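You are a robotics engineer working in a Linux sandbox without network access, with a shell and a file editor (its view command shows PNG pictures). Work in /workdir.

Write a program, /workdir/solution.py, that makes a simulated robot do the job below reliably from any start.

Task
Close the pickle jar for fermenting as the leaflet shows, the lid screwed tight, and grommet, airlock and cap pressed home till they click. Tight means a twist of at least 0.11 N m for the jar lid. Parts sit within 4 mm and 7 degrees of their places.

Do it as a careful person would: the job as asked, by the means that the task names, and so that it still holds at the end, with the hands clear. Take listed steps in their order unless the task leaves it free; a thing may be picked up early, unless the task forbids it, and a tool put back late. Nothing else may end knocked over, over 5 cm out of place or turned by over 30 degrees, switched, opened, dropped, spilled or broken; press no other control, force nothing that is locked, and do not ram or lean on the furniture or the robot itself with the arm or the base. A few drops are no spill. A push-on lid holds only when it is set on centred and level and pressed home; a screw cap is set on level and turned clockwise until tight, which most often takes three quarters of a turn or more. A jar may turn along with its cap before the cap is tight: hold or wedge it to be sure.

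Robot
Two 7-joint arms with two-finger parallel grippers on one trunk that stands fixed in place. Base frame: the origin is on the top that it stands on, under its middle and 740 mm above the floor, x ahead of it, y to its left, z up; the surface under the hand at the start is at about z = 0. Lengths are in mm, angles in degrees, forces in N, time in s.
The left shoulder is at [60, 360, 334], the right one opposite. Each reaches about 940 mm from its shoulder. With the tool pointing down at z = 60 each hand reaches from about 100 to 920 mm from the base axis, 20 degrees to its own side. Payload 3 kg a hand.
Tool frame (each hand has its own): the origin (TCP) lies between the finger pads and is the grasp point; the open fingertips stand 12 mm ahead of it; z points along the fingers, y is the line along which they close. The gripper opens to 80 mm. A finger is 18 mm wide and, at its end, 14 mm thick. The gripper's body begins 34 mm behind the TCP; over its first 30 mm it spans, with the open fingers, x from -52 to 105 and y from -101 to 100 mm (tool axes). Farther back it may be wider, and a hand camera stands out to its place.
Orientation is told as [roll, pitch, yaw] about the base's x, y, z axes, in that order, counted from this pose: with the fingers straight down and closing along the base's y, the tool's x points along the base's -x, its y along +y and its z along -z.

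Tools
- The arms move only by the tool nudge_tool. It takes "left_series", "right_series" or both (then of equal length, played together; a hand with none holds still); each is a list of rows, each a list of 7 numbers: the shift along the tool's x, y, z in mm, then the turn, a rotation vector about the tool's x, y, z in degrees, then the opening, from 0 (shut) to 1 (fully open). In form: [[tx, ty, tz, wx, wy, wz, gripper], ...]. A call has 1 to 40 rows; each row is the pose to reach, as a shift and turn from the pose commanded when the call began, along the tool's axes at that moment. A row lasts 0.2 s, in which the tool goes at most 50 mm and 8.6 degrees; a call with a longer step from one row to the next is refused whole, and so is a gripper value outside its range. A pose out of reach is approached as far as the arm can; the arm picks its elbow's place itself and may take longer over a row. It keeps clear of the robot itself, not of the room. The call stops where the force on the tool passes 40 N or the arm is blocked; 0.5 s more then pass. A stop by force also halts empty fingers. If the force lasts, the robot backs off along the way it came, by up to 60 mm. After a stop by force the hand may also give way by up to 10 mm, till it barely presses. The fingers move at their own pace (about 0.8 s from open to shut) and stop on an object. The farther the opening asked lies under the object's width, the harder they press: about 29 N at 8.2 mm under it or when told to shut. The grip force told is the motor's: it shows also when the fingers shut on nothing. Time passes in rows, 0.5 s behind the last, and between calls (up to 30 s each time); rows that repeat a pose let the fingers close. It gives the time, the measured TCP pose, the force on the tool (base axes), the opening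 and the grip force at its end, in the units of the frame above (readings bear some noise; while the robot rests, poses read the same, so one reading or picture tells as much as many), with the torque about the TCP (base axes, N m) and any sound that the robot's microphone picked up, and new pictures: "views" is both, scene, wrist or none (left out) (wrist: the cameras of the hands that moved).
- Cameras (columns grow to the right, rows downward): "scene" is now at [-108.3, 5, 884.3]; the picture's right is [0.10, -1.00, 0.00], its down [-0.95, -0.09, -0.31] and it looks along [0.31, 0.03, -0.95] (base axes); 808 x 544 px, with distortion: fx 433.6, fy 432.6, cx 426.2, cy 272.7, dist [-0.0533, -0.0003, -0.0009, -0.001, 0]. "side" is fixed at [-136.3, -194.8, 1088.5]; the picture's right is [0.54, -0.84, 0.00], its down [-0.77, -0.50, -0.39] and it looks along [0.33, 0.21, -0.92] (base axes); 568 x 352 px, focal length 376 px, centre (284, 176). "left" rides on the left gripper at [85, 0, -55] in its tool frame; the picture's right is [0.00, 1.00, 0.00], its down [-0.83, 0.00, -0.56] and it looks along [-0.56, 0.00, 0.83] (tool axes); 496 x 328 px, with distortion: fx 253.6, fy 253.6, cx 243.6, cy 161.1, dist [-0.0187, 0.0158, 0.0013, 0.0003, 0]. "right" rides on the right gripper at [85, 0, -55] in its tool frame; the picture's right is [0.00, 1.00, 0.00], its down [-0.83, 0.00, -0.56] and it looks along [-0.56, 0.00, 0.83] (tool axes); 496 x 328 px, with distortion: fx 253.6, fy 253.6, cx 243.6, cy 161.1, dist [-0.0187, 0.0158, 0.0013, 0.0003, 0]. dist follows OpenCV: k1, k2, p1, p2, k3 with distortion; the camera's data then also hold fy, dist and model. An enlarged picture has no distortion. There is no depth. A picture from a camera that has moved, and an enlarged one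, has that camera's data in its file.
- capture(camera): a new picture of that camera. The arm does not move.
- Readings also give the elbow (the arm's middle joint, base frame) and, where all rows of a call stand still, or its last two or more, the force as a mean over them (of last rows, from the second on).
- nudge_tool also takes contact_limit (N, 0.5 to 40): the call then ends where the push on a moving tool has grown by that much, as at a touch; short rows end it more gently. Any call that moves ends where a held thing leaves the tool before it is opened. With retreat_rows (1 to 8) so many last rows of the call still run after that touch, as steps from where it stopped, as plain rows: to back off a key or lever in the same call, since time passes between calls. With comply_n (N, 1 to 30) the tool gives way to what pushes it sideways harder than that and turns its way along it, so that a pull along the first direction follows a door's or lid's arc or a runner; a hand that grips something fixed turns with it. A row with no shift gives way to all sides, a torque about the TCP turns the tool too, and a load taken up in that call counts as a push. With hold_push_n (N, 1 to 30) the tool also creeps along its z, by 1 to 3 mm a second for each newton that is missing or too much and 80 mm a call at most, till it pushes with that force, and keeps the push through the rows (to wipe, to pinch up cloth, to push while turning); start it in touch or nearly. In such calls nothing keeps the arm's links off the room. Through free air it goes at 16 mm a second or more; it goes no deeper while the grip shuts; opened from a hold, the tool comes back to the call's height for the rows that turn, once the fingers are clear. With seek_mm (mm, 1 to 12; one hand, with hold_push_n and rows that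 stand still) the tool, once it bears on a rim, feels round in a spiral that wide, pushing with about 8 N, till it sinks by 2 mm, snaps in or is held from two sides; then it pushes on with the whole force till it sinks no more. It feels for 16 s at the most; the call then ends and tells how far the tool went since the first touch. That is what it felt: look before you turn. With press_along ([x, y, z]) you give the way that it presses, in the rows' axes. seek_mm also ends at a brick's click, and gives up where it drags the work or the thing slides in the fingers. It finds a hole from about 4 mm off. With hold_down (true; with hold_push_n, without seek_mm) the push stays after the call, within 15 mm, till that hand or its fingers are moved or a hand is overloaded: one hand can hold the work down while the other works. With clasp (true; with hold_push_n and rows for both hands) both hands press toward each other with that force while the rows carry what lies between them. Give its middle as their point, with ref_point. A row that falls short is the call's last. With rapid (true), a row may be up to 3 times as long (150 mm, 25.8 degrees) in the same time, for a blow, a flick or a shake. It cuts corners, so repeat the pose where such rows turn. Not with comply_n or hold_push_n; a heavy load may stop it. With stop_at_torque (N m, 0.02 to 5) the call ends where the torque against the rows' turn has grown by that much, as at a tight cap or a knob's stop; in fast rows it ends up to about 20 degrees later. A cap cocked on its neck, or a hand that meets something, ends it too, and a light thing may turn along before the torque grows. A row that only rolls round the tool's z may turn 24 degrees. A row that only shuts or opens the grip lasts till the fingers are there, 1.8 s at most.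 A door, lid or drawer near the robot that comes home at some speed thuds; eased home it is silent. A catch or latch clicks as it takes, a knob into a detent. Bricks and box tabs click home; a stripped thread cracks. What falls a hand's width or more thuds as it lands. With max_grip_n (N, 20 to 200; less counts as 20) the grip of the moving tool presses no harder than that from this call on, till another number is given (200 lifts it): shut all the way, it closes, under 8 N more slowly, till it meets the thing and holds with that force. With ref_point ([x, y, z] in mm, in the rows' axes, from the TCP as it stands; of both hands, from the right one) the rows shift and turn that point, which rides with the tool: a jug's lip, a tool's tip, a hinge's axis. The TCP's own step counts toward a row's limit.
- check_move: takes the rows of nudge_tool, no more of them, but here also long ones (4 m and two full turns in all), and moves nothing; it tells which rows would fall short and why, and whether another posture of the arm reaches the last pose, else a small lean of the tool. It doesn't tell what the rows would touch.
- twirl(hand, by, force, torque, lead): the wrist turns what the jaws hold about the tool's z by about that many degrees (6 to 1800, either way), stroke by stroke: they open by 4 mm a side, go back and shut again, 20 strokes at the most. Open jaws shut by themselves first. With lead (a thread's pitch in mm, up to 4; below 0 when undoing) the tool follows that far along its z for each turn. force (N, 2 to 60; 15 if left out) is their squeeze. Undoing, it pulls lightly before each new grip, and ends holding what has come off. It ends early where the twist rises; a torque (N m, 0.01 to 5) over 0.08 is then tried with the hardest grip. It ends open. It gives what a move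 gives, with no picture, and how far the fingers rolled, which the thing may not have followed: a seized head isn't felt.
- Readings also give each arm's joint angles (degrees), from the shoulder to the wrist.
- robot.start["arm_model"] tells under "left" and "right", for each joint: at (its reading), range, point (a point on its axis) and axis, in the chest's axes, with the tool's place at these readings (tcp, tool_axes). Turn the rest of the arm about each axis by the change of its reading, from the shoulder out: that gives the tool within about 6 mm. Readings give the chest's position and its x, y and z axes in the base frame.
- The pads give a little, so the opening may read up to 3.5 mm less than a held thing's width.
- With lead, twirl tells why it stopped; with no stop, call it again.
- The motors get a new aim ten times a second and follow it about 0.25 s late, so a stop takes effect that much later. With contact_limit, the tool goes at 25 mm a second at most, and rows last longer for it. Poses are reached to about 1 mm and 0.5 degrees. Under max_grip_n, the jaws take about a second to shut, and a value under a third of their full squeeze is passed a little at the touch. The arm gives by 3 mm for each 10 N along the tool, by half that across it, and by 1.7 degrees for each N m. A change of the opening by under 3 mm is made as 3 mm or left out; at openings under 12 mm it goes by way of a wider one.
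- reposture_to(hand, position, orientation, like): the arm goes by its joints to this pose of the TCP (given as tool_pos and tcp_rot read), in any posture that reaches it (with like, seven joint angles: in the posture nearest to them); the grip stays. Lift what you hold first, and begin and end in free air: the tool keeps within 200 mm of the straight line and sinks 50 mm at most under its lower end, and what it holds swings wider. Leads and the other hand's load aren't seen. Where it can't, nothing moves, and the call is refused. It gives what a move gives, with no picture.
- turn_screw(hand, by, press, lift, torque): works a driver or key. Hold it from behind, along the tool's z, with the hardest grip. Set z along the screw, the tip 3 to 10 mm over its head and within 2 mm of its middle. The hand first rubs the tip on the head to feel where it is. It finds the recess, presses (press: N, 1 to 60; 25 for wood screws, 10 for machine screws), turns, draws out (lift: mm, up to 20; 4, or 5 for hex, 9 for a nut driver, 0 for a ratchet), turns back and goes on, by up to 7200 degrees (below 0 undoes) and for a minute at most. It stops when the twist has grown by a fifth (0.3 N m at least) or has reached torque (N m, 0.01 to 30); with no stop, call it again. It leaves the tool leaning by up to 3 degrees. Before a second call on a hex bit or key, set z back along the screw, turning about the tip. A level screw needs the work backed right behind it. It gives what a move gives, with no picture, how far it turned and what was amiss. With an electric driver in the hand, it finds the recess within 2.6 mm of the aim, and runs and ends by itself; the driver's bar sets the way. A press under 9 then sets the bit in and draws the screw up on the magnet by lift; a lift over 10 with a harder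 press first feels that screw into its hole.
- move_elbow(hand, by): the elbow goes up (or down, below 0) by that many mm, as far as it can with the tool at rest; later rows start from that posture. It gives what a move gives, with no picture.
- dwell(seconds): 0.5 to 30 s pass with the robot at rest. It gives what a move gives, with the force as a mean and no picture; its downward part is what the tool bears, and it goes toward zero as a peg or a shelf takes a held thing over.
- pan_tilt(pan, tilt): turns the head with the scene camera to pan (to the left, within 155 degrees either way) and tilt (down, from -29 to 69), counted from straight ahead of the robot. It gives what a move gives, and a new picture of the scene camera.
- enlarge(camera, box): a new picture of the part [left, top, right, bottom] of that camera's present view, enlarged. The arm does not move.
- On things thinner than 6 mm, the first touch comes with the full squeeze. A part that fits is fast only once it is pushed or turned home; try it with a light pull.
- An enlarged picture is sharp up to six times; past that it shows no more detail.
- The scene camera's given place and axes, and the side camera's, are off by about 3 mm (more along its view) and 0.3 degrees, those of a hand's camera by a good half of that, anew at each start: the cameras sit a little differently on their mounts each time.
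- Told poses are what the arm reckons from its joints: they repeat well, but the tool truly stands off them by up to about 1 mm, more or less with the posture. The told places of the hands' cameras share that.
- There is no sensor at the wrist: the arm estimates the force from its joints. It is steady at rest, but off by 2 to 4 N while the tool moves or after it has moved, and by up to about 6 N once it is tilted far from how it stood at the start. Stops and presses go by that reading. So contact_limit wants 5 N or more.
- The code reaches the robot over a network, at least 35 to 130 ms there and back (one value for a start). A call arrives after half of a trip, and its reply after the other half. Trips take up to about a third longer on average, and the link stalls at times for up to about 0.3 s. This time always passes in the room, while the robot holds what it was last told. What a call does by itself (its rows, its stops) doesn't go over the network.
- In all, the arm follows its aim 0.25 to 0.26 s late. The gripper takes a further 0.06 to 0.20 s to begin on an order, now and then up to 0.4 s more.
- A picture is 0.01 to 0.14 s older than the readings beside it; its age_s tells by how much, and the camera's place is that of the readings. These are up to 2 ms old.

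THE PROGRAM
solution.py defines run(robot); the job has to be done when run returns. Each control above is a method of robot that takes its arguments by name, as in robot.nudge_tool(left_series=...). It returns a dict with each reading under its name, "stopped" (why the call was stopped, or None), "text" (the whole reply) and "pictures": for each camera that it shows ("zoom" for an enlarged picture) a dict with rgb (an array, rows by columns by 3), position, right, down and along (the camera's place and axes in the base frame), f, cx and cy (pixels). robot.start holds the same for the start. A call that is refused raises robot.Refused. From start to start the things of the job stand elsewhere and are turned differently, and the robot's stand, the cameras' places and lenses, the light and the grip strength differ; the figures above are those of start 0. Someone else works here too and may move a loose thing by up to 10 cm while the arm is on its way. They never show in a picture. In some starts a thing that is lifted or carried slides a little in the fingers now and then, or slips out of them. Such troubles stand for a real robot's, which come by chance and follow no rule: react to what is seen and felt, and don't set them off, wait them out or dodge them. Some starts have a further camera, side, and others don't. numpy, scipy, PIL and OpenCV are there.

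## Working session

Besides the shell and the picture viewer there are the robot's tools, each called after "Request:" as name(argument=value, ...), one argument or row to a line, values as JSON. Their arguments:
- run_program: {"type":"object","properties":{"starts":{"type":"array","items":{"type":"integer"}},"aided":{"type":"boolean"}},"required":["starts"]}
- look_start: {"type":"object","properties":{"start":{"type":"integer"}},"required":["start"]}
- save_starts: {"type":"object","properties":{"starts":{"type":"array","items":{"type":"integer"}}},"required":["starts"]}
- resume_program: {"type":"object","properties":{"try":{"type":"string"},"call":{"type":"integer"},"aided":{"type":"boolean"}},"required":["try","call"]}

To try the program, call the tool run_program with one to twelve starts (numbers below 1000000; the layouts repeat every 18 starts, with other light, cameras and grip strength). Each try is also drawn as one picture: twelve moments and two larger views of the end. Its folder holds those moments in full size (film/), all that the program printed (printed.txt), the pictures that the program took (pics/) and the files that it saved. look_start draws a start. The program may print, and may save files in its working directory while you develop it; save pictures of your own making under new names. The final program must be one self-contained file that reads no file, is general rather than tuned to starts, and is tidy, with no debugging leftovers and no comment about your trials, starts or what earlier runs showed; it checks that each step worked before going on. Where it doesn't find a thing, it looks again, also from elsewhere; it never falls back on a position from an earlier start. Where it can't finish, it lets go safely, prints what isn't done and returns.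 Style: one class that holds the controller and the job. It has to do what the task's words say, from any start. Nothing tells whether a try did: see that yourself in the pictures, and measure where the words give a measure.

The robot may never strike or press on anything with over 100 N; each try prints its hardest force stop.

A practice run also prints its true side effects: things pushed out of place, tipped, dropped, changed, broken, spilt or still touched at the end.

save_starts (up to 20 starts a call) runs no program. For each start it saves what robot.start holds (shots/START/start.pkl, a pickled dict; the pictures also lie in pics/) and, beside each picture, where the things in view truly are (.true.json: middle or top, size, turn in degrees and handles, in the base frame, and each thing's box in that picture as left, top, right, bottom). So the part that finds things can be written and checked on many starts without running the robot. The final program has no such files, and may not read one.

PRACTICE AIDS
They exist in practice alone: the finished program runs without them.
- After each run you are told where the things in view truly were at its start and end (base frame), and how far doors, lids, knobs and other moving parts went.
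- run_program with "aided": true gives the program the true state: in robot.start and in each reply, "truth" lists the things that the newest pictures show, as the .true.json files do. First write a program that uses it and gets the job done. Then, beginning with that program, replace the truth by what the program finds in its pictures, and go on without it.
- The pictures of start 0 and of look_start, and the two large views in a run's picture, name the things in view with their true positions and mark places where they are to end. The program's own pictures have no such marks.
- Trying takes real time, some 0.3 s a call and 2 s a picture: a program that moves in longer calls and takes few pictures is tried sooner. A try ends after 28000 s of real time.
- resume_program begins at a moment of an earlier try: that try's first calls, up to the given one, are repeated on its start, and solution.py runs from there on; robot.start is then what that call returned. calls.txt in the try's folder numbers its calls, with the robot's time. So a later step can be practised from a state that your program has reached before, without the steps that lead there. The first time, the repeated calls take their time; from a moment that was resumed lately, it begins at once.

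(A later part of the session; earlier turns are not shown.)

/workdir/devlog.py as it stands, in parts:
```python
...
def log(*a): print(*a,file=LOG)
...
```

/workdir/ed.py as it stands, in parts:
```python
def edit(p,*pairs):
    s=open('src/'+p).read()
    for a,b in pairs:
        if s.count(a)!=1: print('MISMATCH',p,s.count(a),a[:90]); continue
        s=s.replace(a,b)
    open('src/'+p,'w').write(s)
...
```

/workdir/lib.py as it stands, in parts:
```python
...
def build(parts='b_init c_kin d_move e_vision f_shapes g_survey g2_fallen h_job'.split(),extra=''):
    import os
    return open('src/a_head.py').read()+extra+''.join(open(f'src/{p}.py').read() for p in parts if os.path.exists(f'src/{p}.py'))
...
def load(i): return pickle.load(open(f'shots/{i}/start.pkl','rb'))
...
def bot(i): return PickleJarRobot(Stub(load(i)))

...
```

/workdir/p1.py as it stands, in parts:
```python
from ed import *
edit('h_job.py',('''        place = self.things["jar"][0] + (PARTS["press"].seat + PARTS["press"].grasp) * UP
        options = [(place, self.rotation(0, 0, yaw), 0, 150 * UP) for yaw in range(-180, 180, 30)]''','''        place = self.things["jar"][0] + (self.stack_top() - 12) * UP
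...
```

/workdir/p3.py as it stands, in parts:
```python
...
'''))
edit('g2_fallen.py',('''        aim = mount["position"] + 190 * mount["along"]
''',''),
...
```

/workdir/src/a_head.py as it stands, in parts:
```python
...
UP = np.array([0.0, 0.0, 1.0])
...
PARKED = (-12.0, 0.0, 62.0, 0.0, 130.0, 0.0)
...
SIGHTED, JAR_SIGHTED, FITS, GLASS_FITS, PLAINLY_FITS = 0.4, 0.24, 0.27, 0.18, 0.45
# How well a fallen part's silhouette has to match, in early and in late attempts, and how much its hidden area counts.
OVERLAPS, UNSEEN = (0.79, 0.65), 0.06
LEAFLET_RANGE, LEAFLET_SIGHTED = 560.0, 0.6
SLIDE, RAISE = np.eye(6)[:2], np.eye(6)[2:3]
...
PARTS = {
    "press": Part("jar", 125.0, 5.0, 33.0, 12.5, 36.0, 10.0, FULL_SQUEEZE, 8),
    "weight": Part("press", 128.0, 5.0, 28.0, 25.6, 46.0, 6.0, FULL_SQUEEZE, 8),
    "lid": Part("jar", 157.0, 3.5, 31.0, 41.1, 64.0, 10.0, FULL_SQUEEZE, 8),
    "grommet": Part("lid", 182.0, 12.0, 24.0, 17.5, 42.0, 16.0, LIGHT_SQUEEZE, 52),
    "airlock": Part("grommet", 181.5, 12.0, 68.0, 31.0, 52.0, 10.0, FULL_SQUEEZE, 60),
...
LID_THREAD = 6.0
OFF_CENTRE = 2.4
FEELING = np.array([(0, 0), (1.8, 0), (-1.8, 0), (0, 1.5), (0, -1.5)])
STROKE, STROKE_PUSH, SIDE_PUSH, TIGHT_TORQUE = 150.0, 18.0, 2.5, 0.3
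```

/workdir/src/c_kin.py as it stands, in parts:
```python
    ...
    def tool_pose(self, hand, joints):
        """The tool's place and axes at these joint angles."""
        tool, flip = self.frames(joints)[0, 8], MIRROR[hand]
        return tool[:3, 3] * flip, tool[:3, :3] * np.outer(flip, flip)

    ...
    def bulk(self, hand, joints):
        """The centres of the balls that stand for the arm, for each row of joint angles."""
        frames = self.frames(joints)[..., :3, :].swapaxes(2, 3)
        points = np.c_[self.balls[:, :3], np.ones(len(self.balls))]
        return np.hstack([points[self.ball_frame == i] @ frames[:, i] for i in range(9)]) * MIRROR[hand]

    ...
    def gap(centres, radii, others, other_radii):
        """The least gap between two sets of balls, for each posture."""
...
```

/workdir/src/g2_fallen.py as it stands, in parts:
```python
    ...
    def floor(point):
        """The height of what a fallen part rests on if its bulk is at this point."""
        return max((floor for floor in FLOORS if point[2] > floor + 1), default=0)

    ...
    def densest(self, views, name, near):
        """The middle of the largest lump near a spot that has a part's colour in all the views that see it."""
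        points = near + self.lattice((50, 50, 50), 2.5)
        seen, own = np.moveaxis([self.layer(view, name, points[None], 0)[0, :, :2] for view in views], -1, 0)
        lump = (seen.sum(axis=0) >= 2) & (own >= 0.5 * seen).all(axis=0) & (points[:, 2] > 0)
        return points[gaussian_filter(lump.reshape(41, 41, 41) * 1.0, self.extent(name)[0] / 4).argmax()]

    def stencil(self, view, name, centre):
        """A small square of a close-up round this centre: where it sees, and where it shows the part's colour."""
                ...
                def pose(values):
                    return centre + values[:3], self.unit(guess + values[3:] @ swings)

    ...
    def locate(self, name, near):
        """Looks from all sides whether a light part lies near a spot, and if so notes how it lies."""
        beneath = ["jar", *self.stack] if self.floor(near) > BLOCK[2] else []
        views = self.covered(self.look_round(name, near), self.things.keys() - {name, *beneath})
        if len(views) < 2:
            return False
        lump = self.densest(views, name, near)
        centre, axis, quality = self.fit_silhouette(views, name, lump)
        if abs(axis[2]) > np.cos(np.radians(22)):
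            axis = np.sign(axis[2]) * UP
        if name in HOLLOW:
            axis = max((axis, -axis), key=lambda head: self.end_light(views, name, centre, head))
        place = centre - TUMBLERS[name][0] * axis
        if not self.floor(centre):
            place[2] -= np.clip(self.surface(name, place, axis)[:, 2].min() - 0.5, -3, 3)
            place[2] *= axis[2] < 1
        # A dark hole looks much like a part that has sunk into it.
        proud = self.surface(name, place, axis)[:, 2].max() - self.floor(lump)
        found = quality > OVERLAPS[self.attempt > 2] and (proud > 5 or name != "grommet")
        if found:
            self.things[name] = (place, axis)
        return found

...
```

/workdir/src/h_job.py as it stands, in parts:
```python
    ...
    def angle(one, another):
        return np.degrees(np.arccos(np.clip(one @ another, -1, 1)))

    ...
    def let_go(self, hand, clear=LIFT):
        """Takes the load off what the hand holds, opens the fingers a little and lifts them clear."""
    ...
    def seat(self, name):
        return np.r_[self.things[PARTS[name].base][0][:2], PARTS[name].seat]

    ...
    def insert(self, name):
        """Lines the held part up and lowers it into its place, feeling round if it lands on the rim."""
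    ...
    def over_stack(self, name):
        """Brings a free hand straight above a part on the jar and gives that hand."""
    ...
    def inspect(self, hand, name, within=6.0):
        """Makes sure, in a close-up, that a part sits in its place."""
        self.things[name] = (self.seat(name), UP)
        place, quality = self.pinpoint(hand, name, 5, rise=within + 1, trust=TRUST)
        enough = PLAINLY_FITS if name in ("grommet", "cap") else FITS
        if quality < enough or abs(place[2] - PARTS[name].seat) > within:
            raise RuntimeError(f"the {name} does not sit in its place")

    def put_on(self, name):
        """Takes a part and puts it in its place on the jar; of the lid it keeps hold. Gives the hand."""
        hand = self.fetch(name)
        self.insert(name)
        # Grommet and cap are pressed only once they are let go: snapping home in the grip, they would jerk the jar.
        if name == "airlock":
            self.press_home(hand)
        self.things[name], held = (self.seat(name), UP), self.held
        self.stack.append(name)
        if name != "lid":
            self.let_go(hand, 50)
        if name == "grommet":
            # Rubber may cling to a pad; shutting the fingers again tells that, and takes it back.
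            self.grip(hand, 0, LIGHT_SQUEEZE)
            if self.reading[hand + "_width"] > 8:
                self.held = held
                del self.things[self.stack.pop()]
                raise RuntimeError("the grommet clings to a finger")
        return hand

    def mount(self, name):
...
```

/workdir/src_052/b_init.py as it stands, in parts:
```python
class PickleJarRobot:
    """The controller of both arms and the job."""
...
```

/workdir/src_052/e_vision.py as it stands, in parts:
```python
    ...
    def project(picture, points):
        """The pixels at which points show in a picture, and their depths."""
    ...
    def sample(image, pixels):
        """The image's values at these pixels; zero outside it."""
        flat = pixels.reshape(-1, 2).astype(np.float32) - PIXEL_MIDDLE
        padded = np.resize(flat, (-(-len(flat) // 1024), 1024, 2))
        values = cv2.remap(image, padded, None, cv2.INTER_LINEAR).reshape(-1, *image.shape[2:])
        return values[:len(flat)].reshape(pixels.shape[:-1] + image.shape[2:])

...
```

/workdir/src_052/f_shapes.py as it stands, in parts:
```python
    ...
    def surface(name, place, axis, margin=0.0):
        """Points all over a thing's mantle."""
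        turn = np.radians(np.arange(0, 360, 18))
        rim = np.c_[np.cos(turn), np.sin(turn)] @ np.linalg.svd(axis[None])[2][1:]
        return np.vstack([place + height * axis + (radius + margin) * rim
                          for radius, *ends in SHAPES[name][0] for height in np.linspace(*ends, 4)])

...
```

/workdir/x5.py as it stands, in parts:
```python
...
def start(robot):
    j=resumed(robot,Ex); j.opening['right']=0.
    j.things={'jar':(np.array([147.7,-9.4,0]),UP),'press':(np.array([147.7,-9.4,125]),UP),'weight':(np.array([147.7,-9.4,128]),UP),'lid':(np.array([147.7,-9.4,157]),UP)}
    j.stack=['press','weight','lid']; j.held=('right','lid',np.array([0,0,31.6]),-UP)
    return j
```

```bash
cd /workdir && cat lib.py | head -60; cat > /tmp/sw.py <<'E'
import sys; sys.path.insert(0,'/workdir')
import lib, pickle, numpy as np
ns={}; exec(lib.build(),ns); globals().update(ns)
class R: start=pickle.load(open('/workdir/shots/1011/start.pkl','rb'))
j=PickleJarRobot(R)
a=np.array([-22.6, 23.9, 119.7, 119.6, -21.5, 73.9, 5.6]); b=np.array([79.4, -25.0, 0.1, 134.2, 0.2, 70.8, -85.6])
other=j.bulk('left',np.array([-50,*PARKED]))[0]
for t in np.linspace(0,1,11):
    q=a+(b-a)*t; p,ax=j.tool_pose('right',q)
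    pts=j.surface('lid',p+ax@[0,0,31],-ax[:,2])
    g=j.gap(pts[None],np.zeros(len(pts)),other,j.balls[:,3])
    c=j.bulk('right',q); m=j.ball_frame>=3
    print(round(t,1),p.round(),np.round(j.angle(ax[:,2],-UP)),'lid gap',g.round(),'arm gap',j.gap(c[:,m],j.balls[m,3],other,j.balls[:,3]).round())
E
python3 /tmp/sw.py
```

```text
import pickle,json,glob,time,sys,re
def build(parts='b_init c_kin d_move e_vision f_shapes g_survey g2_fallen h_job'.split(),extra=''):
    import os
    return open('src/a_head.py').read()+extra+''.join(open(f'src/{p}.py').read() for p in parts if os.path.exists(f'src/{p}.py'))
exec(build())
class Stub:
    def __init__(s,st): s.start=st
def load(i): return pickle.load(open(f'shots/{i}/start.pkl','rb'))
def truth(i):
    T={}
    for k in range(i%18,54,18):
      for f in glob.glob(f'shots/{k}/pics/*.true.json'):
        for t in json.load(open(f))['things']: T[t['name'].split()[-1]]=t
    return T
def bot(i): return PickleJarRobot(Stub(load(i)))

def fixblock(j,d,i):
    b=j.things.pop('block',None); T=truth(i%18); g,a=np.array(T['grommet']['centre'][:2]),np.array(T['airlock']['centre'][:2])
    j.block=d.get('block',np.r_[(g+a)/2 if b is None else b[0][:2],np.degrees(np.arctan2(*(g-a)[::-1]))])
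0.0 [ 72. 140. 400.] 0.0 lid gap [79.] arm gap [82.]
0.1 [ 69. 136. 341.] 7.0 lid gap [83.] arm gap [54.]
0.2 [ 72. 126. 297.] 13.0 lid gap [104.] arm gap [43.]
0.3 [ 81. 114. 270.] 18.0 lid gap [126.] arm gap [43.]
0.4 [ 93. 104. 260.] 20.0 lid gap [140.] arm gap [48.]
0.5 [106.  95. 266.] 21.0 lid gap [145.] arm gap [54.]
0.6 [117.  88. 283.] 20.0 lid gap [143.] arm gap [61.]
0.7 [125.  81. 310.] 18.0 lid gap [139.] arm gap [74.]
0.8 [130.  73. 341.] 13.0 lid gap [140.] arm gap [93.]
0.9 [134.  63. 372.] 7.0 lid gap [149.] arm gap [115.]
1.0 [136.  52. 400.] 0.0 lid gap [160.] arm gap [140.]
```

```bash
cd /workdir && ls runs/055_start0/round* runs/055_start11/round* runs/054_start1011/round* | head -30; cat > /tmp/rv.py <<'E'
import sys; sys.path.insert(0,'/workdir')
from lib import *
from PIL import Image
rows=[]
for f in sys.argv[1:]:
    d=pickle.load(open(f,'rb')); j=bot(0); j.things=d['things']; j.leaflet=d['leaflet']; j.block=d['block']; name=d['name']
    V=[]
    for v in d['views']:
        r,g,b=np.moveaxis(np.log(v['rgb'].astype(np.float32)+6),-1,0); V.append(dict(v,colour=np.dstack([r-g,b-g,g])-v['wood']))
    lump=j.densest(V,name,d['spot']); row=[]
    for v in V[:4]:
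        s=j.stencil(v,name,lump); m,dep=j.project(v,lump); gain=s['f']/v['f']
        px=m+(np.dstack(np.mgrid[-64:64,-64:64][::-1])+.5)/gain
        im=j.sample(v['rgb'],px); row+= [im,np.uint8(np.dstack([s['own'],s['own'],s['own']*.7+.3*(1-s['seen'])])*255)]
    rows.append(np.hstack(row+[np.zeros((128,128,3),np.uint8)]*(8-len(row))))
Image.fromarray(np.vstack(rows)).resize((1536,192*len(rows))).save('v/rv.png')
E
python3 /tmp/rv.py $(ls runs/055_start0/round* | sed -n '1p;2p;9p') $(ls runs/055_start11/round* | head -1) $(ls runs/054_start1011/round* | head -2)
```

```text
runs/054_start1011/round013_grommet.pkl
runs/054_start1011/round029_grommet.pkl
runs/054_start1011/round033_grommet.pkl
runs/054_start1011/round037_grommet.pkl
runs/054_start1011/round041_grommet.pkl
runs/054_start1011/round076_bell.pkl
runs/054_start1011/round097_cap.pkl
runs/055_start0/round054_grommet.pkl
runs/055_start0/round058_grommet.pkl
runs/055_start0/round063_grommet.pkl
runs/055_start0/round067_grommet.pkl
runs/055_start0/round083_grommet.pkl
runs/055_start0/round087_grommet.pkl
runs/055_start0/round092_grommet.pkl
runs/055_start0/round096_grommet.pkl
runs/055_start0/round114_grommet.pkl
runs/055_start0/round118_grommet.pkl
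runs/055_start0/round136_grommet.pkl
runs/055_start11/round044_grommet.pkl
```

View /workdir/v/rv.png

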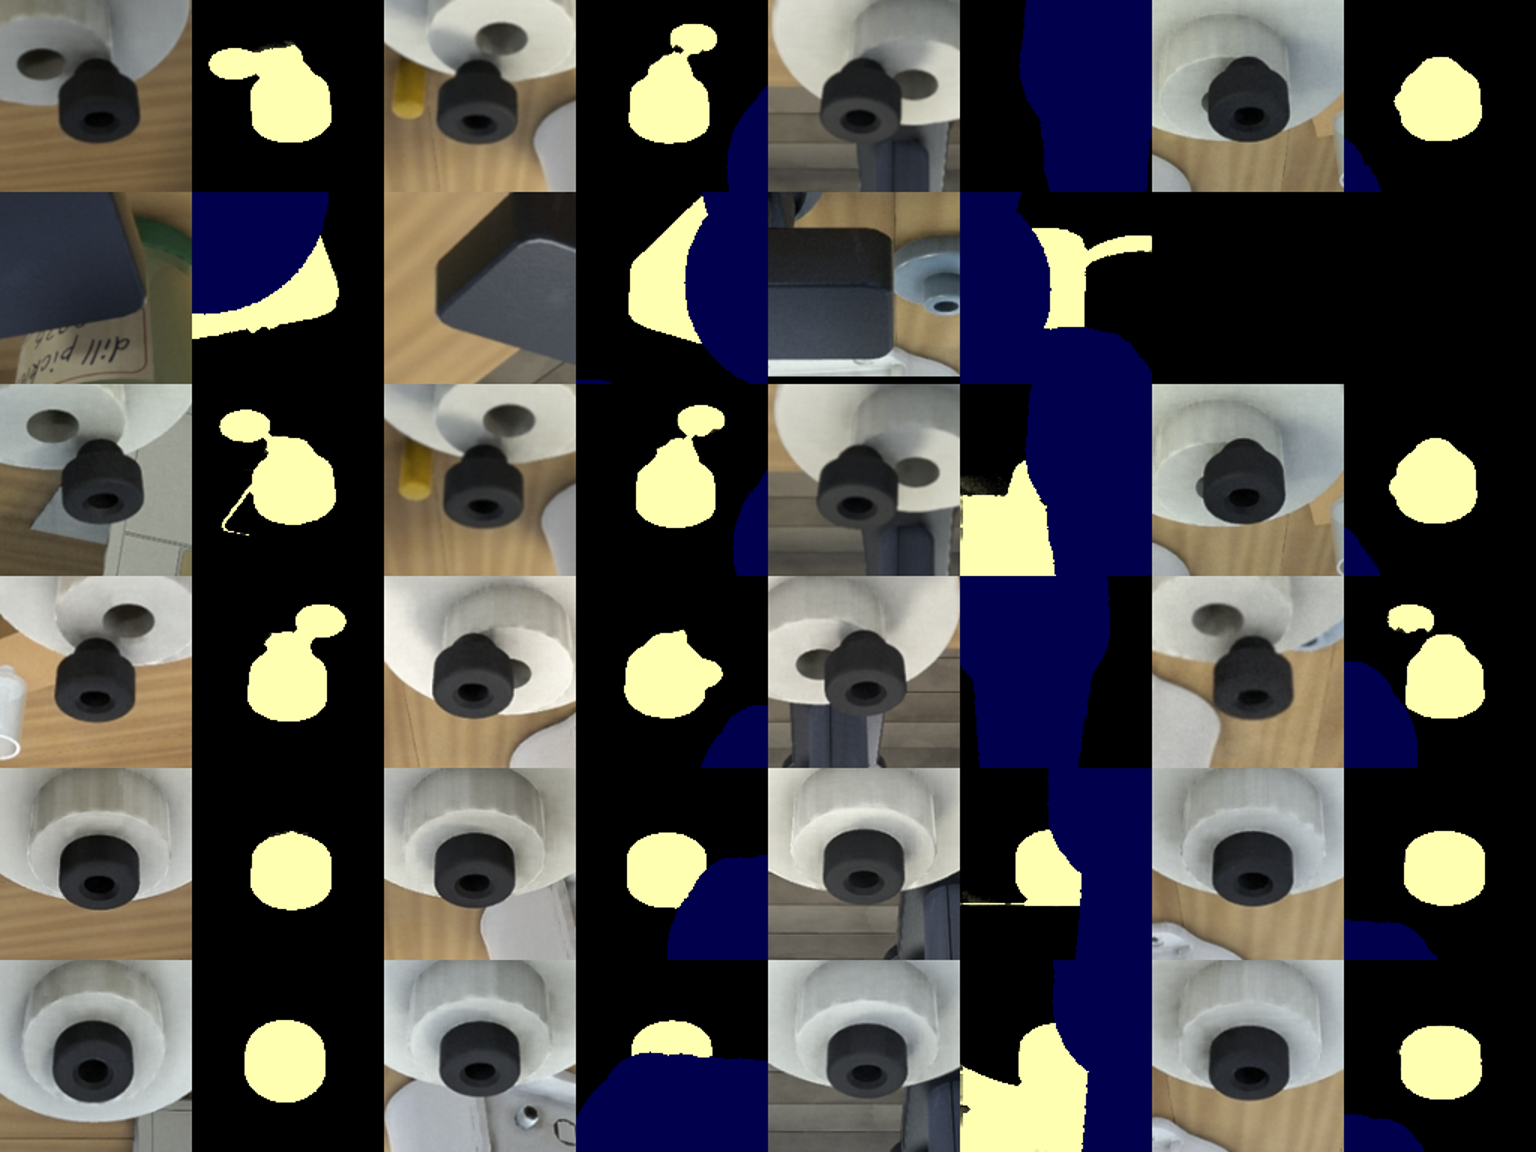

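```bash
cd /workdir && cat > /tmp/x.py <<'E'
from ed import *
edit('a_head.py',('''# How well a fallen part's silhouette has to match, in early and in late attempts, and how much its hidden area counts.
OVERLAPS, UNSEEN = (0.79, 0.65), 0.06
''','''# How well a fallen part's silhouette has to match: in early attempts, in late ones, and against the lid's dark hole.
OVERLAPS = (0.79, 0.65, 0.55)
UNSEEN = 0.06
'''),('''OFF_CENTRE = 2.4
''','''OFF_CENTRE, ASTRAY = 2.4, 9.0
'''))
edit('g2_fallen.py',('''        # A dark hole looks much like a part that has sunk into it.
        proud = self.surface(name, place, axis)[:, 2].max() - self.floor(lump)
        found = quality > OVERLAPS[self.attempt > 2] and (proud > 5 or name != "grommet")
''','''        # A dark hole looks much like a grommet that has sunk into it, and a corner of the mast like one that floats.
        heights = self.surface(name, place, axis)[:, 2] - self.floor(lump)
        rests = name != "grommet" or (heights.max() > 5 and heights.min() < 10)
        found = rests and quality > OVERLAPS[2 if beneath else int(self.attempt > 2)]
'''))
edit('h_job.py',('''        if quality < enough or abs(place[2] - PARTS[name].seat) > within:
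''','''        miss = place - self.seat(name)
        if quality < enough or abs(miss[2]) > within or np.hypot(*miss[:2]) > ASTRAY:
'''),('''        """Takes a part and puts it in its place on the jar; of the lid it keeps hold. Gives the hand."""
''','''        """Takes a part and puts it in its place on the jar, and gives the hand that is then over it."""
'''),('''        if name != "lid":
            self.let_go(hand, 50)
''','''        # The lid is screwed on in the same grip, unless it has tilted between the fingers.
        if name == "lid" and self.angle(self.pose(hand)[1][:, 2], -UP) < 4:
            return hand
        self.let_go(hand, 50)
'''),('''                raise RuntimeError("the grommet clings to a finger")
        return hand
''','''                raise RuntimeError("the grommet clings to a finger")
        return self.over_stack(name) if name == "lid" else hand
'''))
E
PYTHONPATH=. python3 /tmp/x.py; sh final.sh; awk 'length>120' solution.py; python3 -c "import solution"
# how slanted has the tool been when the lid was put on, in the logged runs?
for f in runs/04[4-9]*/log.txt runs/05*/log.txt; do awk '/== screw_lid/{print prev; exit} / nudge /{prev=$0}' $f; done | sed -E 's/^[^]]*\] \[([^,]*), ([^,]*),.*/\1 \2/' | awk '{printf "%.1f\n", sqrt($1*$1+$2*$2)}' | sort -n | tail -12 | tr '\n' ' '
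echo; grep -h -A1 "== inspect" runs/04[4-9]*/log.txt runs/05*/log.txt | grep FIT | sed -E 's/.*FIT[0-9]+ ([a-z]+) .* moved \[([^,]*), ([^,]*), ([^]]*)\].* q ([0-9.]+).*/\1 \2 \3 \5/' | awk '{printf "%.1f %s %s\n", sqrt($2*$2+$3*$3), $1, $4}' | sort -n | tail -12 | tr '\n' ';'
```

```text
0.4 0.4 0.5 0.6 0.6 0.6 0.6 0.6 0.7 0.8 1.2 21.0 
1.7 cap 0.60;1.7 grommet 0.66;1.8 bell 0.53;1.8 cap 0.60;2.1 bell 0.59;2.2 bell 0.64;2.5 bell 0.54;2.9 weight 0.50;4.6 press 0.48;7.1 grommet 0.00;15.3 grommet 0.69;17.1 grommet 0.69;
```

```bash
cd /workdir && cp solution.py sol_056.py && rm -rf src_056 && cp -r src src_056 && tail -5 solution.py
```

```text
        self.retire()


def run(robot):
    PickleJarRobot(robot).run()
```

Request:
run_program(
  starts=[1012,1013,1014,1015,1016,1017,1018,1019,1020,1021,1022,1023],
)

```text
start 1012: the program ran to its end; ended at 760 s after 478 calls; force stops 0; side effects: none; picture: runs/056_start1012/film.png
truly, at the start (base frame, mm): pickle jar middle [190.0, -10.0, 85.0], turned -107.0 degrees; pickle press middle [307.0, 155.0, 20.0], turned -114.0 degrees; stoneware weight middle [140.0, -182.0, 15.0], turned -111.0 degrees; airlock bell middle [44.0, 239.0, 22.0], turned -106.0 degrees; jar lid middle [75.0, 144.0, 17.0], turned -110.0 degrees; rubber grommet middle [268.0, -192.0, 29.0], turned -94.0 degrees; airlock middle [263.0, -254.0, 49.0], turned -94.0 degrees; dust cap middle [152.0, -273.0, 7.0], turned -68.0 degrees; leaflet middle [514.0, 272.0, 133.0], turned -90.0 degrees; parts block middle [265.0, -224.0, 14.0], turned -94.0 degrees
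truly, at the end (base frame, mm): pickle jar middle [190.0, -11.0, 85.0], turned -104.0 degrees; pickle press middle [190.0, -11.0, 145.0], turned -100.0 degrees; stoneware weight middle [190.0, -11.0, 142.0], turned -103.0 degrees; airlock bell middle [190.0, -13.0, 239.0], turned -137.0 degrees; jar lid middle [190.0, -11.0, 174.0], turned 0.0 degrees; rubber grommet middle [191.0, -11.0, 192.0], turned 24.0 degrees; airlock middle [191.0, -11.0, 222.0], turned -75.0 degrees; dust cap middle [191.0, -11.0, 260.0], turned -84.0 degrees; parts block middle [265.0, -224.0, 14.0], turned -94.0 degrees
The jar is closed: press, weight, lid, grommet, airlock, bell, cap are in their places.

start 1013: the program ran to its end; ended at 1053 s after 618 calls; force stops 0; side effects: none; picture: runs/056_start1013/film.png
truly, at the start (base frame, mm): pickle jar middle [114.0, -169.0, 85.0], turned 63.0 degrees; pickle press middle [-45.0, -179.0, 20.0], turned 100.0 degrees; stoneware weight middle [235.0, -16.0, 15.0], turned 90.0 degrees; airlock bell middle [176.0, -425.0, 22.0], turned 96.0 degrees; jar lid middle [286.0, -315.0, 17.0], turned 96.0 degrees; rubber grommet middle [121.0, 104.0, 29.0], turned 119.0 degrees; airlock middle [91.0, 158.0, 49.0], turned 119.0 degrees; dust cap middle [213.0, 127.0, 7.0], turned 85.0 degrees
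truly, at the end (base frame, mm): pickle jar middle [115.0, -168.0, 85.0], turned 65.0 degrees; pickle press middle [116.0, -169.0, 145.0], turned -72.0 degrees; stoneware weight middle [116.0, -169.0, 142.0], turned 81.0 degrees; airlock bell middle [114.0, -170.0, 239.0], turned -172.0 degrees; jar lid middle [115.0, -168.0, 174.0], turned -64.0 degrees; rubber grommet middle [115.0, -168.0, 192.0], turned -63.0 degrees; airlock middle [115.0, -168.0, 222.0], turned -156.0 degrees; dust cap middle [115.0, -168.0, 260.0], turned -16.0 degrees
The jar is closed: press, weight, lid, grommet, airlock, bell, cap are in their places.

start 1014: the program ran to its end; ended at 935 s after 518 calls; force stops 0; side effects: none; picture: runs/056_start1014/film.png
truly, at the start (base frame, mm): pickle jar middle [196.0, 41.0, 85.0], turned -111.0 degrees; pickle press middle [138.0, 211.0, 20.0], turned -122.0 degrees; stoneware weight middle [68.0, -139.0, 15.0], turned -80.0 degrees; airlock bell middle [292.0, 226.0, 22.0], turned -107.0 degrees; jar lid middle [8.0, 204.0, 17.0], turned -87.0 degrees; rubber grommet middle [217.0, -109.0, 29.0], turned -76.0 degrees; airlock middle [232.0, -170.0, 49.0], turned -76.0 degrees; dust cap middle [101.0, -222.0, 7.0], turned -89.0 degrees; leaflet middle [491.0, 338.0, 133.0], turned -99.0 degrees
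truly, at the end (base frame, mm): pickle jar middle [196.0, 41.0, 85.0], turned -109.0 degrees; pickle press middle [196.0, 41.0, 145.0], turned -119.0 degrees; stoneware weight middle [196.0, 41.0, 142.0], turned -57.0 degrees; airlock bell middle [197.0, 40.0, 239.0], turned -18.0 degrees; jar lid middle [196.0, 41.0, 174.0], turned 115.0 degrees; rubber grommet middle [196.0, 40.0, 192.0], turned 39.0 degrees; airlock middle [196.0, 40.0, 222.0], turned -51.0 degrees; dust cap middle [196.0, 40.0, 260.0], turned -129.0 degrees; parts block middle [225.0, -141.0, 14.0], turned -76.0 degrees
The jar is closed: press, weight, lid, grommet, airlock, bell, cap are in their places.

start 1015: the program ran to its end; ended at 763 s after 446 calls; force stops 0; side effects: none; picture: runs/056_start1015/film.png
truly, at the start (base frame, mm): pickle jar middle [229.0, 28.0, 85.0], turned -102.0 degrees; pickle press middle [224.0, 167.0, 20.0], turned -89.0 degrees; stoneware weight middle [145.0, -97.0, 15.0], turned -79.0 degrees; airlock bell middle [138.0, 247.0, 22.0], turned -92.0 degrees; jar lid middle [53.0, 183.0, 17.0], turned -107.0 degrees; rubber grommet middle [282.0, -114.0, 29.0], turned -106.0 degrees; airlock middle [265.0, -174.0, 49.0], turned -106.0 degrees; dust cap middle [-10.0, -231.0, 7.0], turned -59.0 degrees; leaflet middle [422.0, 408.0, 133.0], turned -96.0 degrees
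truly, at the end (base frame, mm): pickle jar middle [229.0, 28.0, 85.0], turned -100.0 degrees; pickle press middle [229.0, 27.0, 145.0], turned 140.0 degrees; stoneware weight middle [230.0, 27.0, 142.0], turned -90.0 degrees; airlock bell middle [229.0, 27.0, 239.0], turned -121.0 degrees; jar lid middle [229.0, 28.0, 174.0], turned 86.0 degrees; rubber grommet middle [229.0, 27.0, 192.0], turned -111.0 degrees; airlock middle [229.0, 27.0, 222.0], turned -100.0 degrees; dust cap middle [229.0, 27.0, 260.0], turned -39.0 degrees; parts block middle [273.0, -145.0, 14.0], turned -106.0 degrees
The jar is closed: press, weight, lid, grommet, airlock, bell, cap are in their places.

start 1016: the program ran to its end; ended at 578 s after 366 calls; force stops 0; side effects: none; picture: runs/056_start1016/film.png
truly, at the start (base frame, mm): pickle jar middle [404.0, 225.0, 85.0], turned 100.0 degrees; pickle press middle [382.0, 39.0, 20.0], turned 88.0 degrees; stoneware weight middle [401.0, 432.0, 15.0], turned 60.0 degrees; airlock bell middle [452.0, -109.0, 22.0], turned 61.0 degrees; jar lid middle [515.0, 97.0, 17.0], turned 85.0 degrees; rubber grommet middle [264.0, 328.0, 29.0], turned 111.0 degrees; airlock middle [242.0, 386.0, 49.0], turned 111.0 degrees; dust cap middle [342.0, 568.0, 7.0], turned 58.0 degrees; parts block middle [252.0, 358.0, 14.0], turned 111.0 degrees
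truly, at the end (base frame, mm): pickle jar middle [403.0, 226.0, 85.0], turned 101.0 degrees; pickle press middle [403.0, 226.0, 145.0], turned 158.0 degrees; stoneware weight middle [404.0, 227.0, 142.0], turned 28.0 degrees; airlock bell middle [405.0, 226.0, 239.0], turned 87.0 degrees; jar lid middle [403.0, 226.0, 174.0], turned -135.0 degrees; rubber grommet middle [403.0, 225.0, 192.0], turned 39.0 degrees; airlock middle [403.0, 225.0, 222.0], turned 43.0 degrees; dust cap middle [403.0, 225.0, 260.0], turned -21.0 degrees; parts block middle [252.0, 358.0, 14.0], turned 111.0 degrees
The jar is closed: press, weight, lid, grommet, airlock, bell, cap are in their places.

start 1017: the program ran to its end; ended at 704 s after 415 calls; force stops 0; side effects: none; picture: runs/056_start1017/film.png
truly, at the start (base frame, mm): pickle jar middle [195.0, 5.0, 85.0], turned -62.0 degrees; pickle press middle [190.0, 131.0, 20.0], turned -73.0 degrees; stoneware weight middle [53.0, -207.0, 15.0], turned -92.0 degrees; airlock bell middle [197.0, 256.0, 22.0], turned -99.0 degrees; jar lid middle [65.0, 193.0, 17.0], turned -108.0 degrees; rubber grommet middle [320.0, -77.0, 29.0], turned -64.0 degrees; airlock middle [347.0, -133.0, 49.0], turned -64.0 degrees; dust cap middle [182.0, -356.0, 7.0], turned -115.0 degrees; leaflet middle [458.0, 284.0, 133.0], turned -76.0 degrees; parts block middle [334.0, -106.0, 14.0], turned -64.0 degrees
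truly, at the end (base frame, mm): pickle jar middle [194.0, 5.0, 85.0], turned -61.0 degrees; pickle press middle [193.0, 5.0, 145.0], turned -4.0 degrees; stoneware weight middle [194.0, 6.0, 142.0], turned -171.0 degrees; airlock bell middle [192.0, 3.0, 239.0], turned -102.0 degrees; jar lid middle [194.0, 5.0, 174.0], turned 72.0 degrees; rubber grommet middle [194.0, 5.0, 192.0], turned -25.0 degrees; airlock middle [194.0, 5.0, 222.0], turned -23.0 degrees; dust cap middle [194.0, 5.0, 260.0], turned -76.0 degrees; parts block middle [334.0, -106.0, 14.0], turned -64.0 degrees
The jar is closed: press, weight, lid, grommet, airlock, bell, cap are in their places.

start 1018: the program ran to its end; ended at 958 s after 518 calls; force stops 0; side effects: none; picture: runs/056_start1018/film.png
truly, at the start (base frame, mm): pickle jar middle [148.0, -9.0, 85.0], turned -89.0 degrees; pickle press middle [227.0, 234.0, 20.0], turned -82.0 degrees; stoneware weight middle [86.0, -175.0, 15.0], turned -125.0 degrees; airlock bell middle [213.0, 316.0, 22.0], turned -130.0 degrees; jar lid middle [57.0, 216.0, 17.0], turned -89.0 degrees; rubber grommet middle [339.0, -97.0, 29.0], turned -102.0 degrees; airlock middle [326.0, -158.0, 49.0], turned -102.0 degrees; dust cap middle [223.0, -166.0, 7.0], turned -90.0 degrees; leaflet middle [468.0, 224.0, 133.0], turned -105.0 degrees
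truly, at the end (base frame, mm): pickle jar middle [147.0, -9.0, 85.0], turned -88.0 degrees; pickle press middle [147.0, -9.0, 145.0], turned -91.0 degrees; stoneware weight middle [147.0, -9.0, 142.0], turned -114.0 degrees; airlock bell middle [147.0, -9.0, 239.0], turned -113.0 degrees; jar lid middle [147.0, -9.0, 174.0], turned 113.0 degrees; rubber grommet middle [147.0, -10.0, 192.0], turned -25.0 degrees; airlock middle [147.0, -10.0, 222.0], turned -111.0 degrees; dust cap middle [147.0, -10.0, 260.0], turned -110.0 degrees; parts block middle [332.0, -129.0, 14.0], turned -102.0 degrees
The jar is closed: press, weight, lid, grommet, airlock, bell, cap are in their places.

start 1019: the program ran to its end; ended at 703 s after 442 calls; force stops 0; side effects: none; picture: runs/056_start1019/film.png
truly, at the start (base frame, mm): pickle jar middle [139.0, 13.0, 85.0], turned -110.0 degrees; pickle press middle [263.0, 139.0, 20.0], turned -118.0 degrees; stoneware weight middle [192.0, -204.0, 15.0], turned -88.0 degrees; airlock bell middle [286.0, 302.0, 22.0], turned -109.0 degrees; jar lid middle [98.0, 205.0, 17.0], turned -85.0 degrees; rubber grommet middle [331.0, -79.0, 29.0], turned -77.0 degrees; airlock middle [345.0, -139.0, 49.0], turned -77.0 degrees; dust cap middle [115.0, -172.0, 7.0], turned -106.0 degrees; leaflet middle [521.0, 239.0, 133.0], turned -92.0 degrees; parts block middle [338.0, -110.0, 14.0], turned -77.0 degrees
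truly, at the end (base frame, mm): pickle jar middle [138.0, 12.0, 85.0], turned -108.0 degrees; pickle press middle [139.0, 12.0, 145.0], turned -75.0 degrees; stoneware weight middle [139.0, 12.0, 142.0], turned -85.0 degrees; airlock bell middle [139.0, 12.0, 239.0], turned -129.0 degrees; jar lid middle [138.0, 12.0, 174.0], turned 30.0 degrees; rubber grommet middle [139.0, 12.0, 192.0], turned -93.0 degrees; airlock middle [139.0, 12.0, 222.0], turned -38.0 degrees; dust cap middle [139.0, 12.0, 260.0], turned -115.0 degrees
The jar is closed: press, weight, lid, grommet, airlock, bell, cap are in their places.

start 1020: the program ran to its end; ended at 860 s after 488 calls; force stops 0; side effects: none; picture: runs/056_start1020/film.png
truly, at the start (base frame, mm): pickle jar middle [178.0, 8.0, 85.0], turned -101.0 degrees; pickle press middle [217.0, 175.0, 20.0], turned -65.0 degrees; stoneware weight middle [39.0, -119.0, 15.0], turned -76.0 degrees; airlock bell middle [182.0, 270.0, 22.0], turned -71.0 degrees; jar lid middle [74.0, 191.0, 17.0], turned -86.0 degrees; rubber grommet middle [314.0, -41.0, 29.0], turned -106.0 degrees; airlock middle [298.0, -101.0, 49.0], turned -106.0 degrees; dust cap middle [148.0, -215.0, 7.0], turned -109.0 degrees; leaflet middle [445.0, 269.0, 133.0], turned -100.0 degrees
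truly, at the end (base frame, mm): pickle jar middle [177.0, 6.0, 85.0], turned -99.0 degrees; pickle press middle [178.0, 7.0, 145.0], turned -43.0 degrees; stoneware weight middle [178.0, 7.0, 142.0], turned -101.0 degrees; airlock bell middle [177.0, 5.0, 239.0], turned -151.0 degrees; jar lid middle [177.0, 6.0, 174.0], turned 96.0 degrees; rubber grommet middle [177.0, 6.0, 192.0], turned -98.0 degrees; airlock middle [177.0, 6.0, 222.0], turned -75.0 degrees; dust cap middle [177.0, 6.0, 260.0], turned -99.0 degrees; parts block middle [306.0, -72.0, 14.0], turned -106.0 degrees
The jar is closed: press, weight, lid, grommet, airlock, bell, cap are in their places.

start 1021: the program ran to its end; ended at 835 s after 475 calls; force stops 0; side effects: none; picture: runs/056_start1021/film.png
truly, at the start (base frame, mm): pickle jar middle [193.0, 16.0, 85.0], turned -104.0 degrees; pickle press middle [282.0, 162.0, 20.0], turned -89.0 degrees; stoneware weight middle [129.0, -160.0, 15.0], turned -74.0 degrees; airlock bell middle [254.0, 242.0, 22.0], turned -85.0 degrees; jar lid middle [77.0, 210.0, 17.0], turned -124.0 degrees; rubber grommet middle [274.0, -169.0, 29.0], turned -121.0 degrees; airlock middle [243.0, -223.0, 49.0], turned -121.0 degrees; dust cap middle [230.0, -331.0, 7.0], turned -94.0 degrees; leaflet middle [487.0, 284.0, 133.0], turned -89.0 degrees; parts block middle [258.0, -197.0, 14.0], turned -121.0 degrees
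truly, at the end (base frame, mm): pickle jar middle [193.0, 15.0, 85.0], turned -102.0 degrees; pickle press middle [194.0, 15.0, 145.0], turned -155.0 degrees; stoneware weight middle [194.0, 15.0, 142.0], turned -43.0 degrees; airlock bell middle [193.0, 14.0, 239.0], turned -86.0 degrees; jar lid middle [193.0, 15.0, 174.0], turned 62.0 degrees; rubber grommet middle [193.0, 15.0, 192.0], turned 82.0 degrees; airlock middle [193.0, 15.0, 222.0], turned -110.0 degrees; dust cap middle [193.0, 15.0, 260.0], turned -74.0 degrees; parts block middle [258.0, -197.0, 14.0], turned -121.0 degrees
The jar is closed: press, weight, lid, grommet, airlock, bell, cap are in their places.

start 1022: the program ran to its end; ended at 785 s after 432 calls; force stops 0; side effects: none; picture: runs/056_start1022/film.png
truly, at the start (base frame, mm): pickle jar middle [162.0, 33.0, 85.0], turned -85.0 degrees; pickle press middle [163.0, 199.0, 20.0], turned -97.0 degrees; stoneware weight middle [42.0, -109.0, 15.0], turned -121.0 degrees; airlock bell middle [237.0, 248.0, 22.0], turned -126.0 degrees; jar lid middle [12.0, 223.0, 17.0], turned -87.0 degrees; rubber grommet middle [204.0, -136.0, 29.0], turned -81.0 degrees; airlock middle [214.0, -198.0, 49.0], turned -81.0 degrees; dust cap middle [95.0, -209.0, 7.0], turned -107.0 degrees; leaflet middle [399.0, 167.0, 133.0], turned -97.0 degrees
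truly, at the end (base frame, mm): pickle jar middle [162.0, 34.0, 85.0], turned -84.0 degrees; pickle press middle [161.0, 32.0, 145.0], turned -106.0 degrees; stoneware weight middle [161.0, 33.0, 142.0], turned -109.0 degrees; airlock bell middle [163.0, 33.0, 239.0], turned -27.0 degrees; jar lid middle [162.0, 34.0, 174.0], turned 8.0 degrees; rubber grommet middle [162.0, 34.0, 192.0], turned 25.0 degrees; airlock middle [162.0, 34.0, 222.0], turned -78.0 degrees; dust cap middle [162.0, 34.0, 260.0], turned -132.0 degrees; leaflet middle [399.0, 167.0, 133.0], turned -97.0 degrees; parts block middle [209.0, -168.0, 14.0], turned -81.0 degrees
The jar is closed: press, weight, lid, grommet, airlock, bell, cap are in their places.

start 1023: the program ran to its end; ended at 673 s after 434 calls; force stops 0; side effects: none; picture: runs/056_start1023/film.png
truly, at the start (base frame, mm): pickle jar middle [150.0, -20.0, 85.0], turned -83.0 degrees; pickle press middle [189.0, 96.0, 20.0], turned -95.0 degrees; stoneware weight middle [146.0, -186.0, 15.0], turned -116.0 degrees; airlock bell middle [186.0, 188.0, 22.0], turned -64.0 degrees; jar lid middle [67.0, 167.0, 17.0], turned -101.0 degrees; rubber grommet middle [268.0, -69.0, 29.0], turned -97.0 degrees; airlock middle [260.0, -130.0, 49.0], turned -97.0 degrees; dust cap middle [33.0, -178.0, 7.0], turned -97.0 degrees; leaflet middle [421.0, 373.0, 133.0], turned -103.0 degrees
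truly, at the end (base frame, mm): pickle jar middle [150.0, -21.0, 85.0], turned -86.0 degrees; pickle press middle [149.0, -19.0, 145.0], turned -89.0 degrees; stoneware weight middle [149.0, -19.0, 142.0], turned -129.0 degrees; airlock bell middle [149.0, -20.0, 239.0], turned -74.0 degrees; jar lid middle [150.0, -21.0, 174.0], turned 17.0 degrees; rubber grommet middle [150.0, -21.0, 192.0], turned -96.0 degrees; airlock middle [150.0, -21.0, 222.0], turned -128.0 degrees; dust cap middle [150.0, -21.0, 260.0], turned -157.0 degrees; parts block middle [264.0, -100.0, 14.0], turned -97.0 degrees
The jar is closed: press, weight, lid, grommet, airlock, bell, cap are in their places.
```

```bash
cd /workdir && cmp solution.py sol_056.py && cmp solution.py runs/056_start1023/solution.py && echo same && ls runs/056_start1013/film
python3 - <<'E'
from PIL import Image
im=Image.open('runs/056_start1013/film.png'); print(im.size)
E
for s in $(seq 1012 1023); do echo -n "$s: "; awk '{print $4}' runs/056_start$s/calls.txt | sort | uniq -c | tr '\n' ' '; echo; done
```

```text
same
00_0s.png
01_37s.png
02_76s.png
03_126s.png
04_188s.png
05_238s.png
06_338s.png
07_432s.png
08_600s.png
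09_830s.png
10_921s.png
11_1053s.png
(1280, 1000)
1012:      40 capture      34 check_move      80 enlarge     251 nudge_tool      34 reposture_to 
1013:      54 capture      56 check_move     100 enlarge     326 nudge_tool      67 reposture_to 
1014:      58 capture      46 check_move      87 enlarge     283 nudge_tool      43 reposture_to 
1015:      37 capture      34 check_move      82 enlarge     259 nudge_tool      33 reposture_to 
1016:      30 capture      26 check_move      72 enlarge     215 nudge_tool      23 reposture_to 
1017:      35 capture      31 check_move      76 enlarge     241 nudge_tool      30 reposture_to 
1018:      48 capture      42 check_move      90 enlarge     293 nudge_tool      45 reposture_to 
1019:      36 capture      32 check_move      78 enlarge     264 nudge_tool      32 reposture_to 
1020:      43 capture      39 check_move      88 enlarge     281 nudge_tool      36 reposture_to 
1021:      45 capture      38 check_move      84 enlarge     268 nudge_tool      40 reposture_to 
1022:      36 capture      32 check_move      80 enlarge     253 nudge_tool      30 reposture_to 
1023:      30 capture      27 check_move      74 enlarge     235 nudge_tool      27 reposture_to 
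```

View /workdir/runs/056_start1013/film.png

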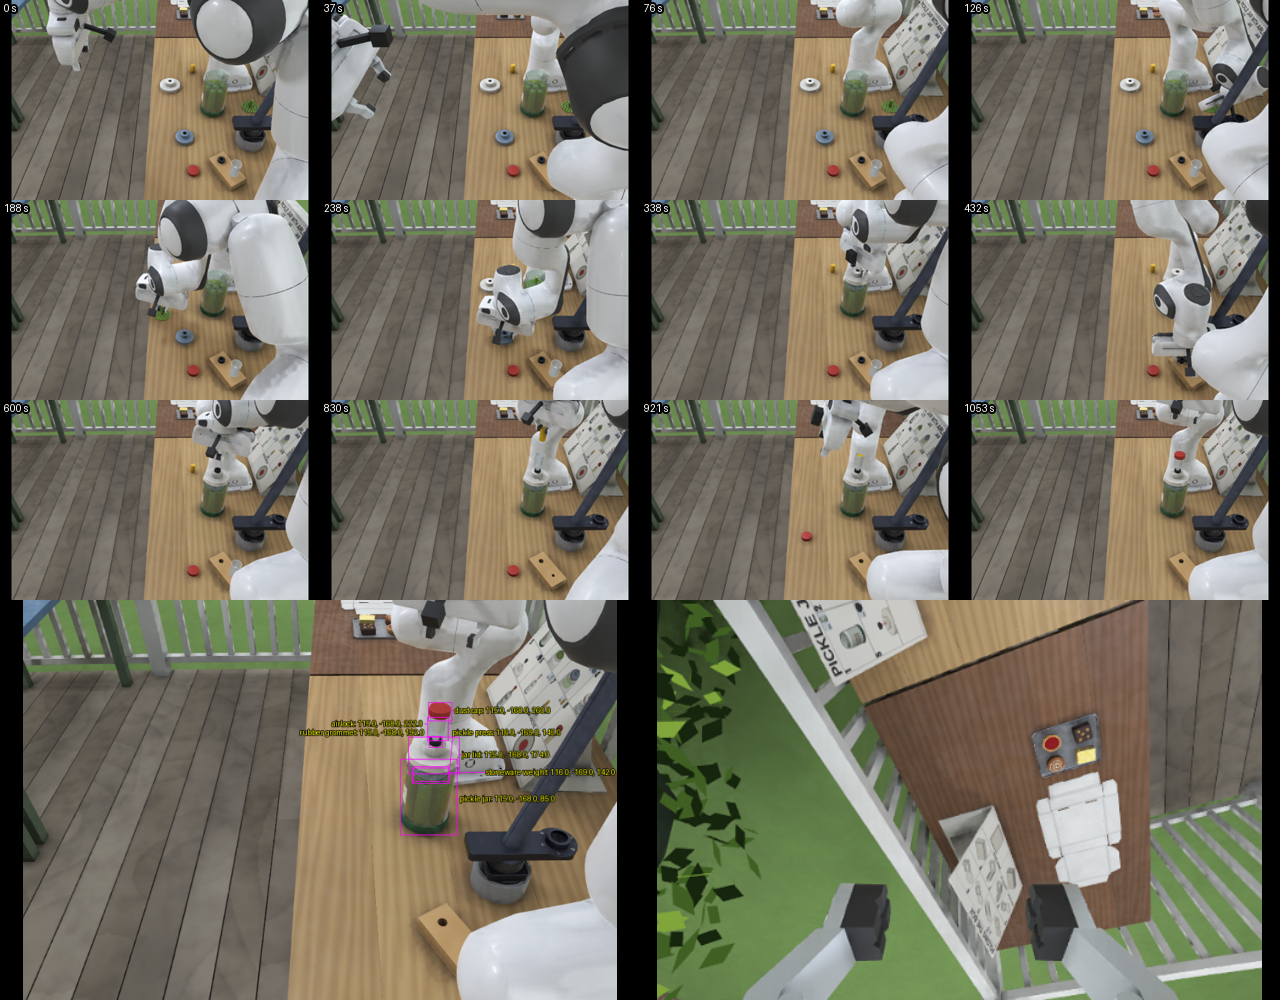

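```bash
cd /workdir; python3 - <<'E'
from PIL import Image, ImageDraw
W=Image.new('RGB',(1600,750))
for k,s in enumerate(range(1012,1024)):
    im=Image.open(f'runs/056_start{s}/film.png').crop((0,600,640,1000)).resize((400,250)); ImageDraw.Draw(im).text((20,4),str(s),fill='yellow'); W.paste(im,(k%4*400,k//4*250))
W.save('v/ends056.png')
E
```

```text
(no output)
```

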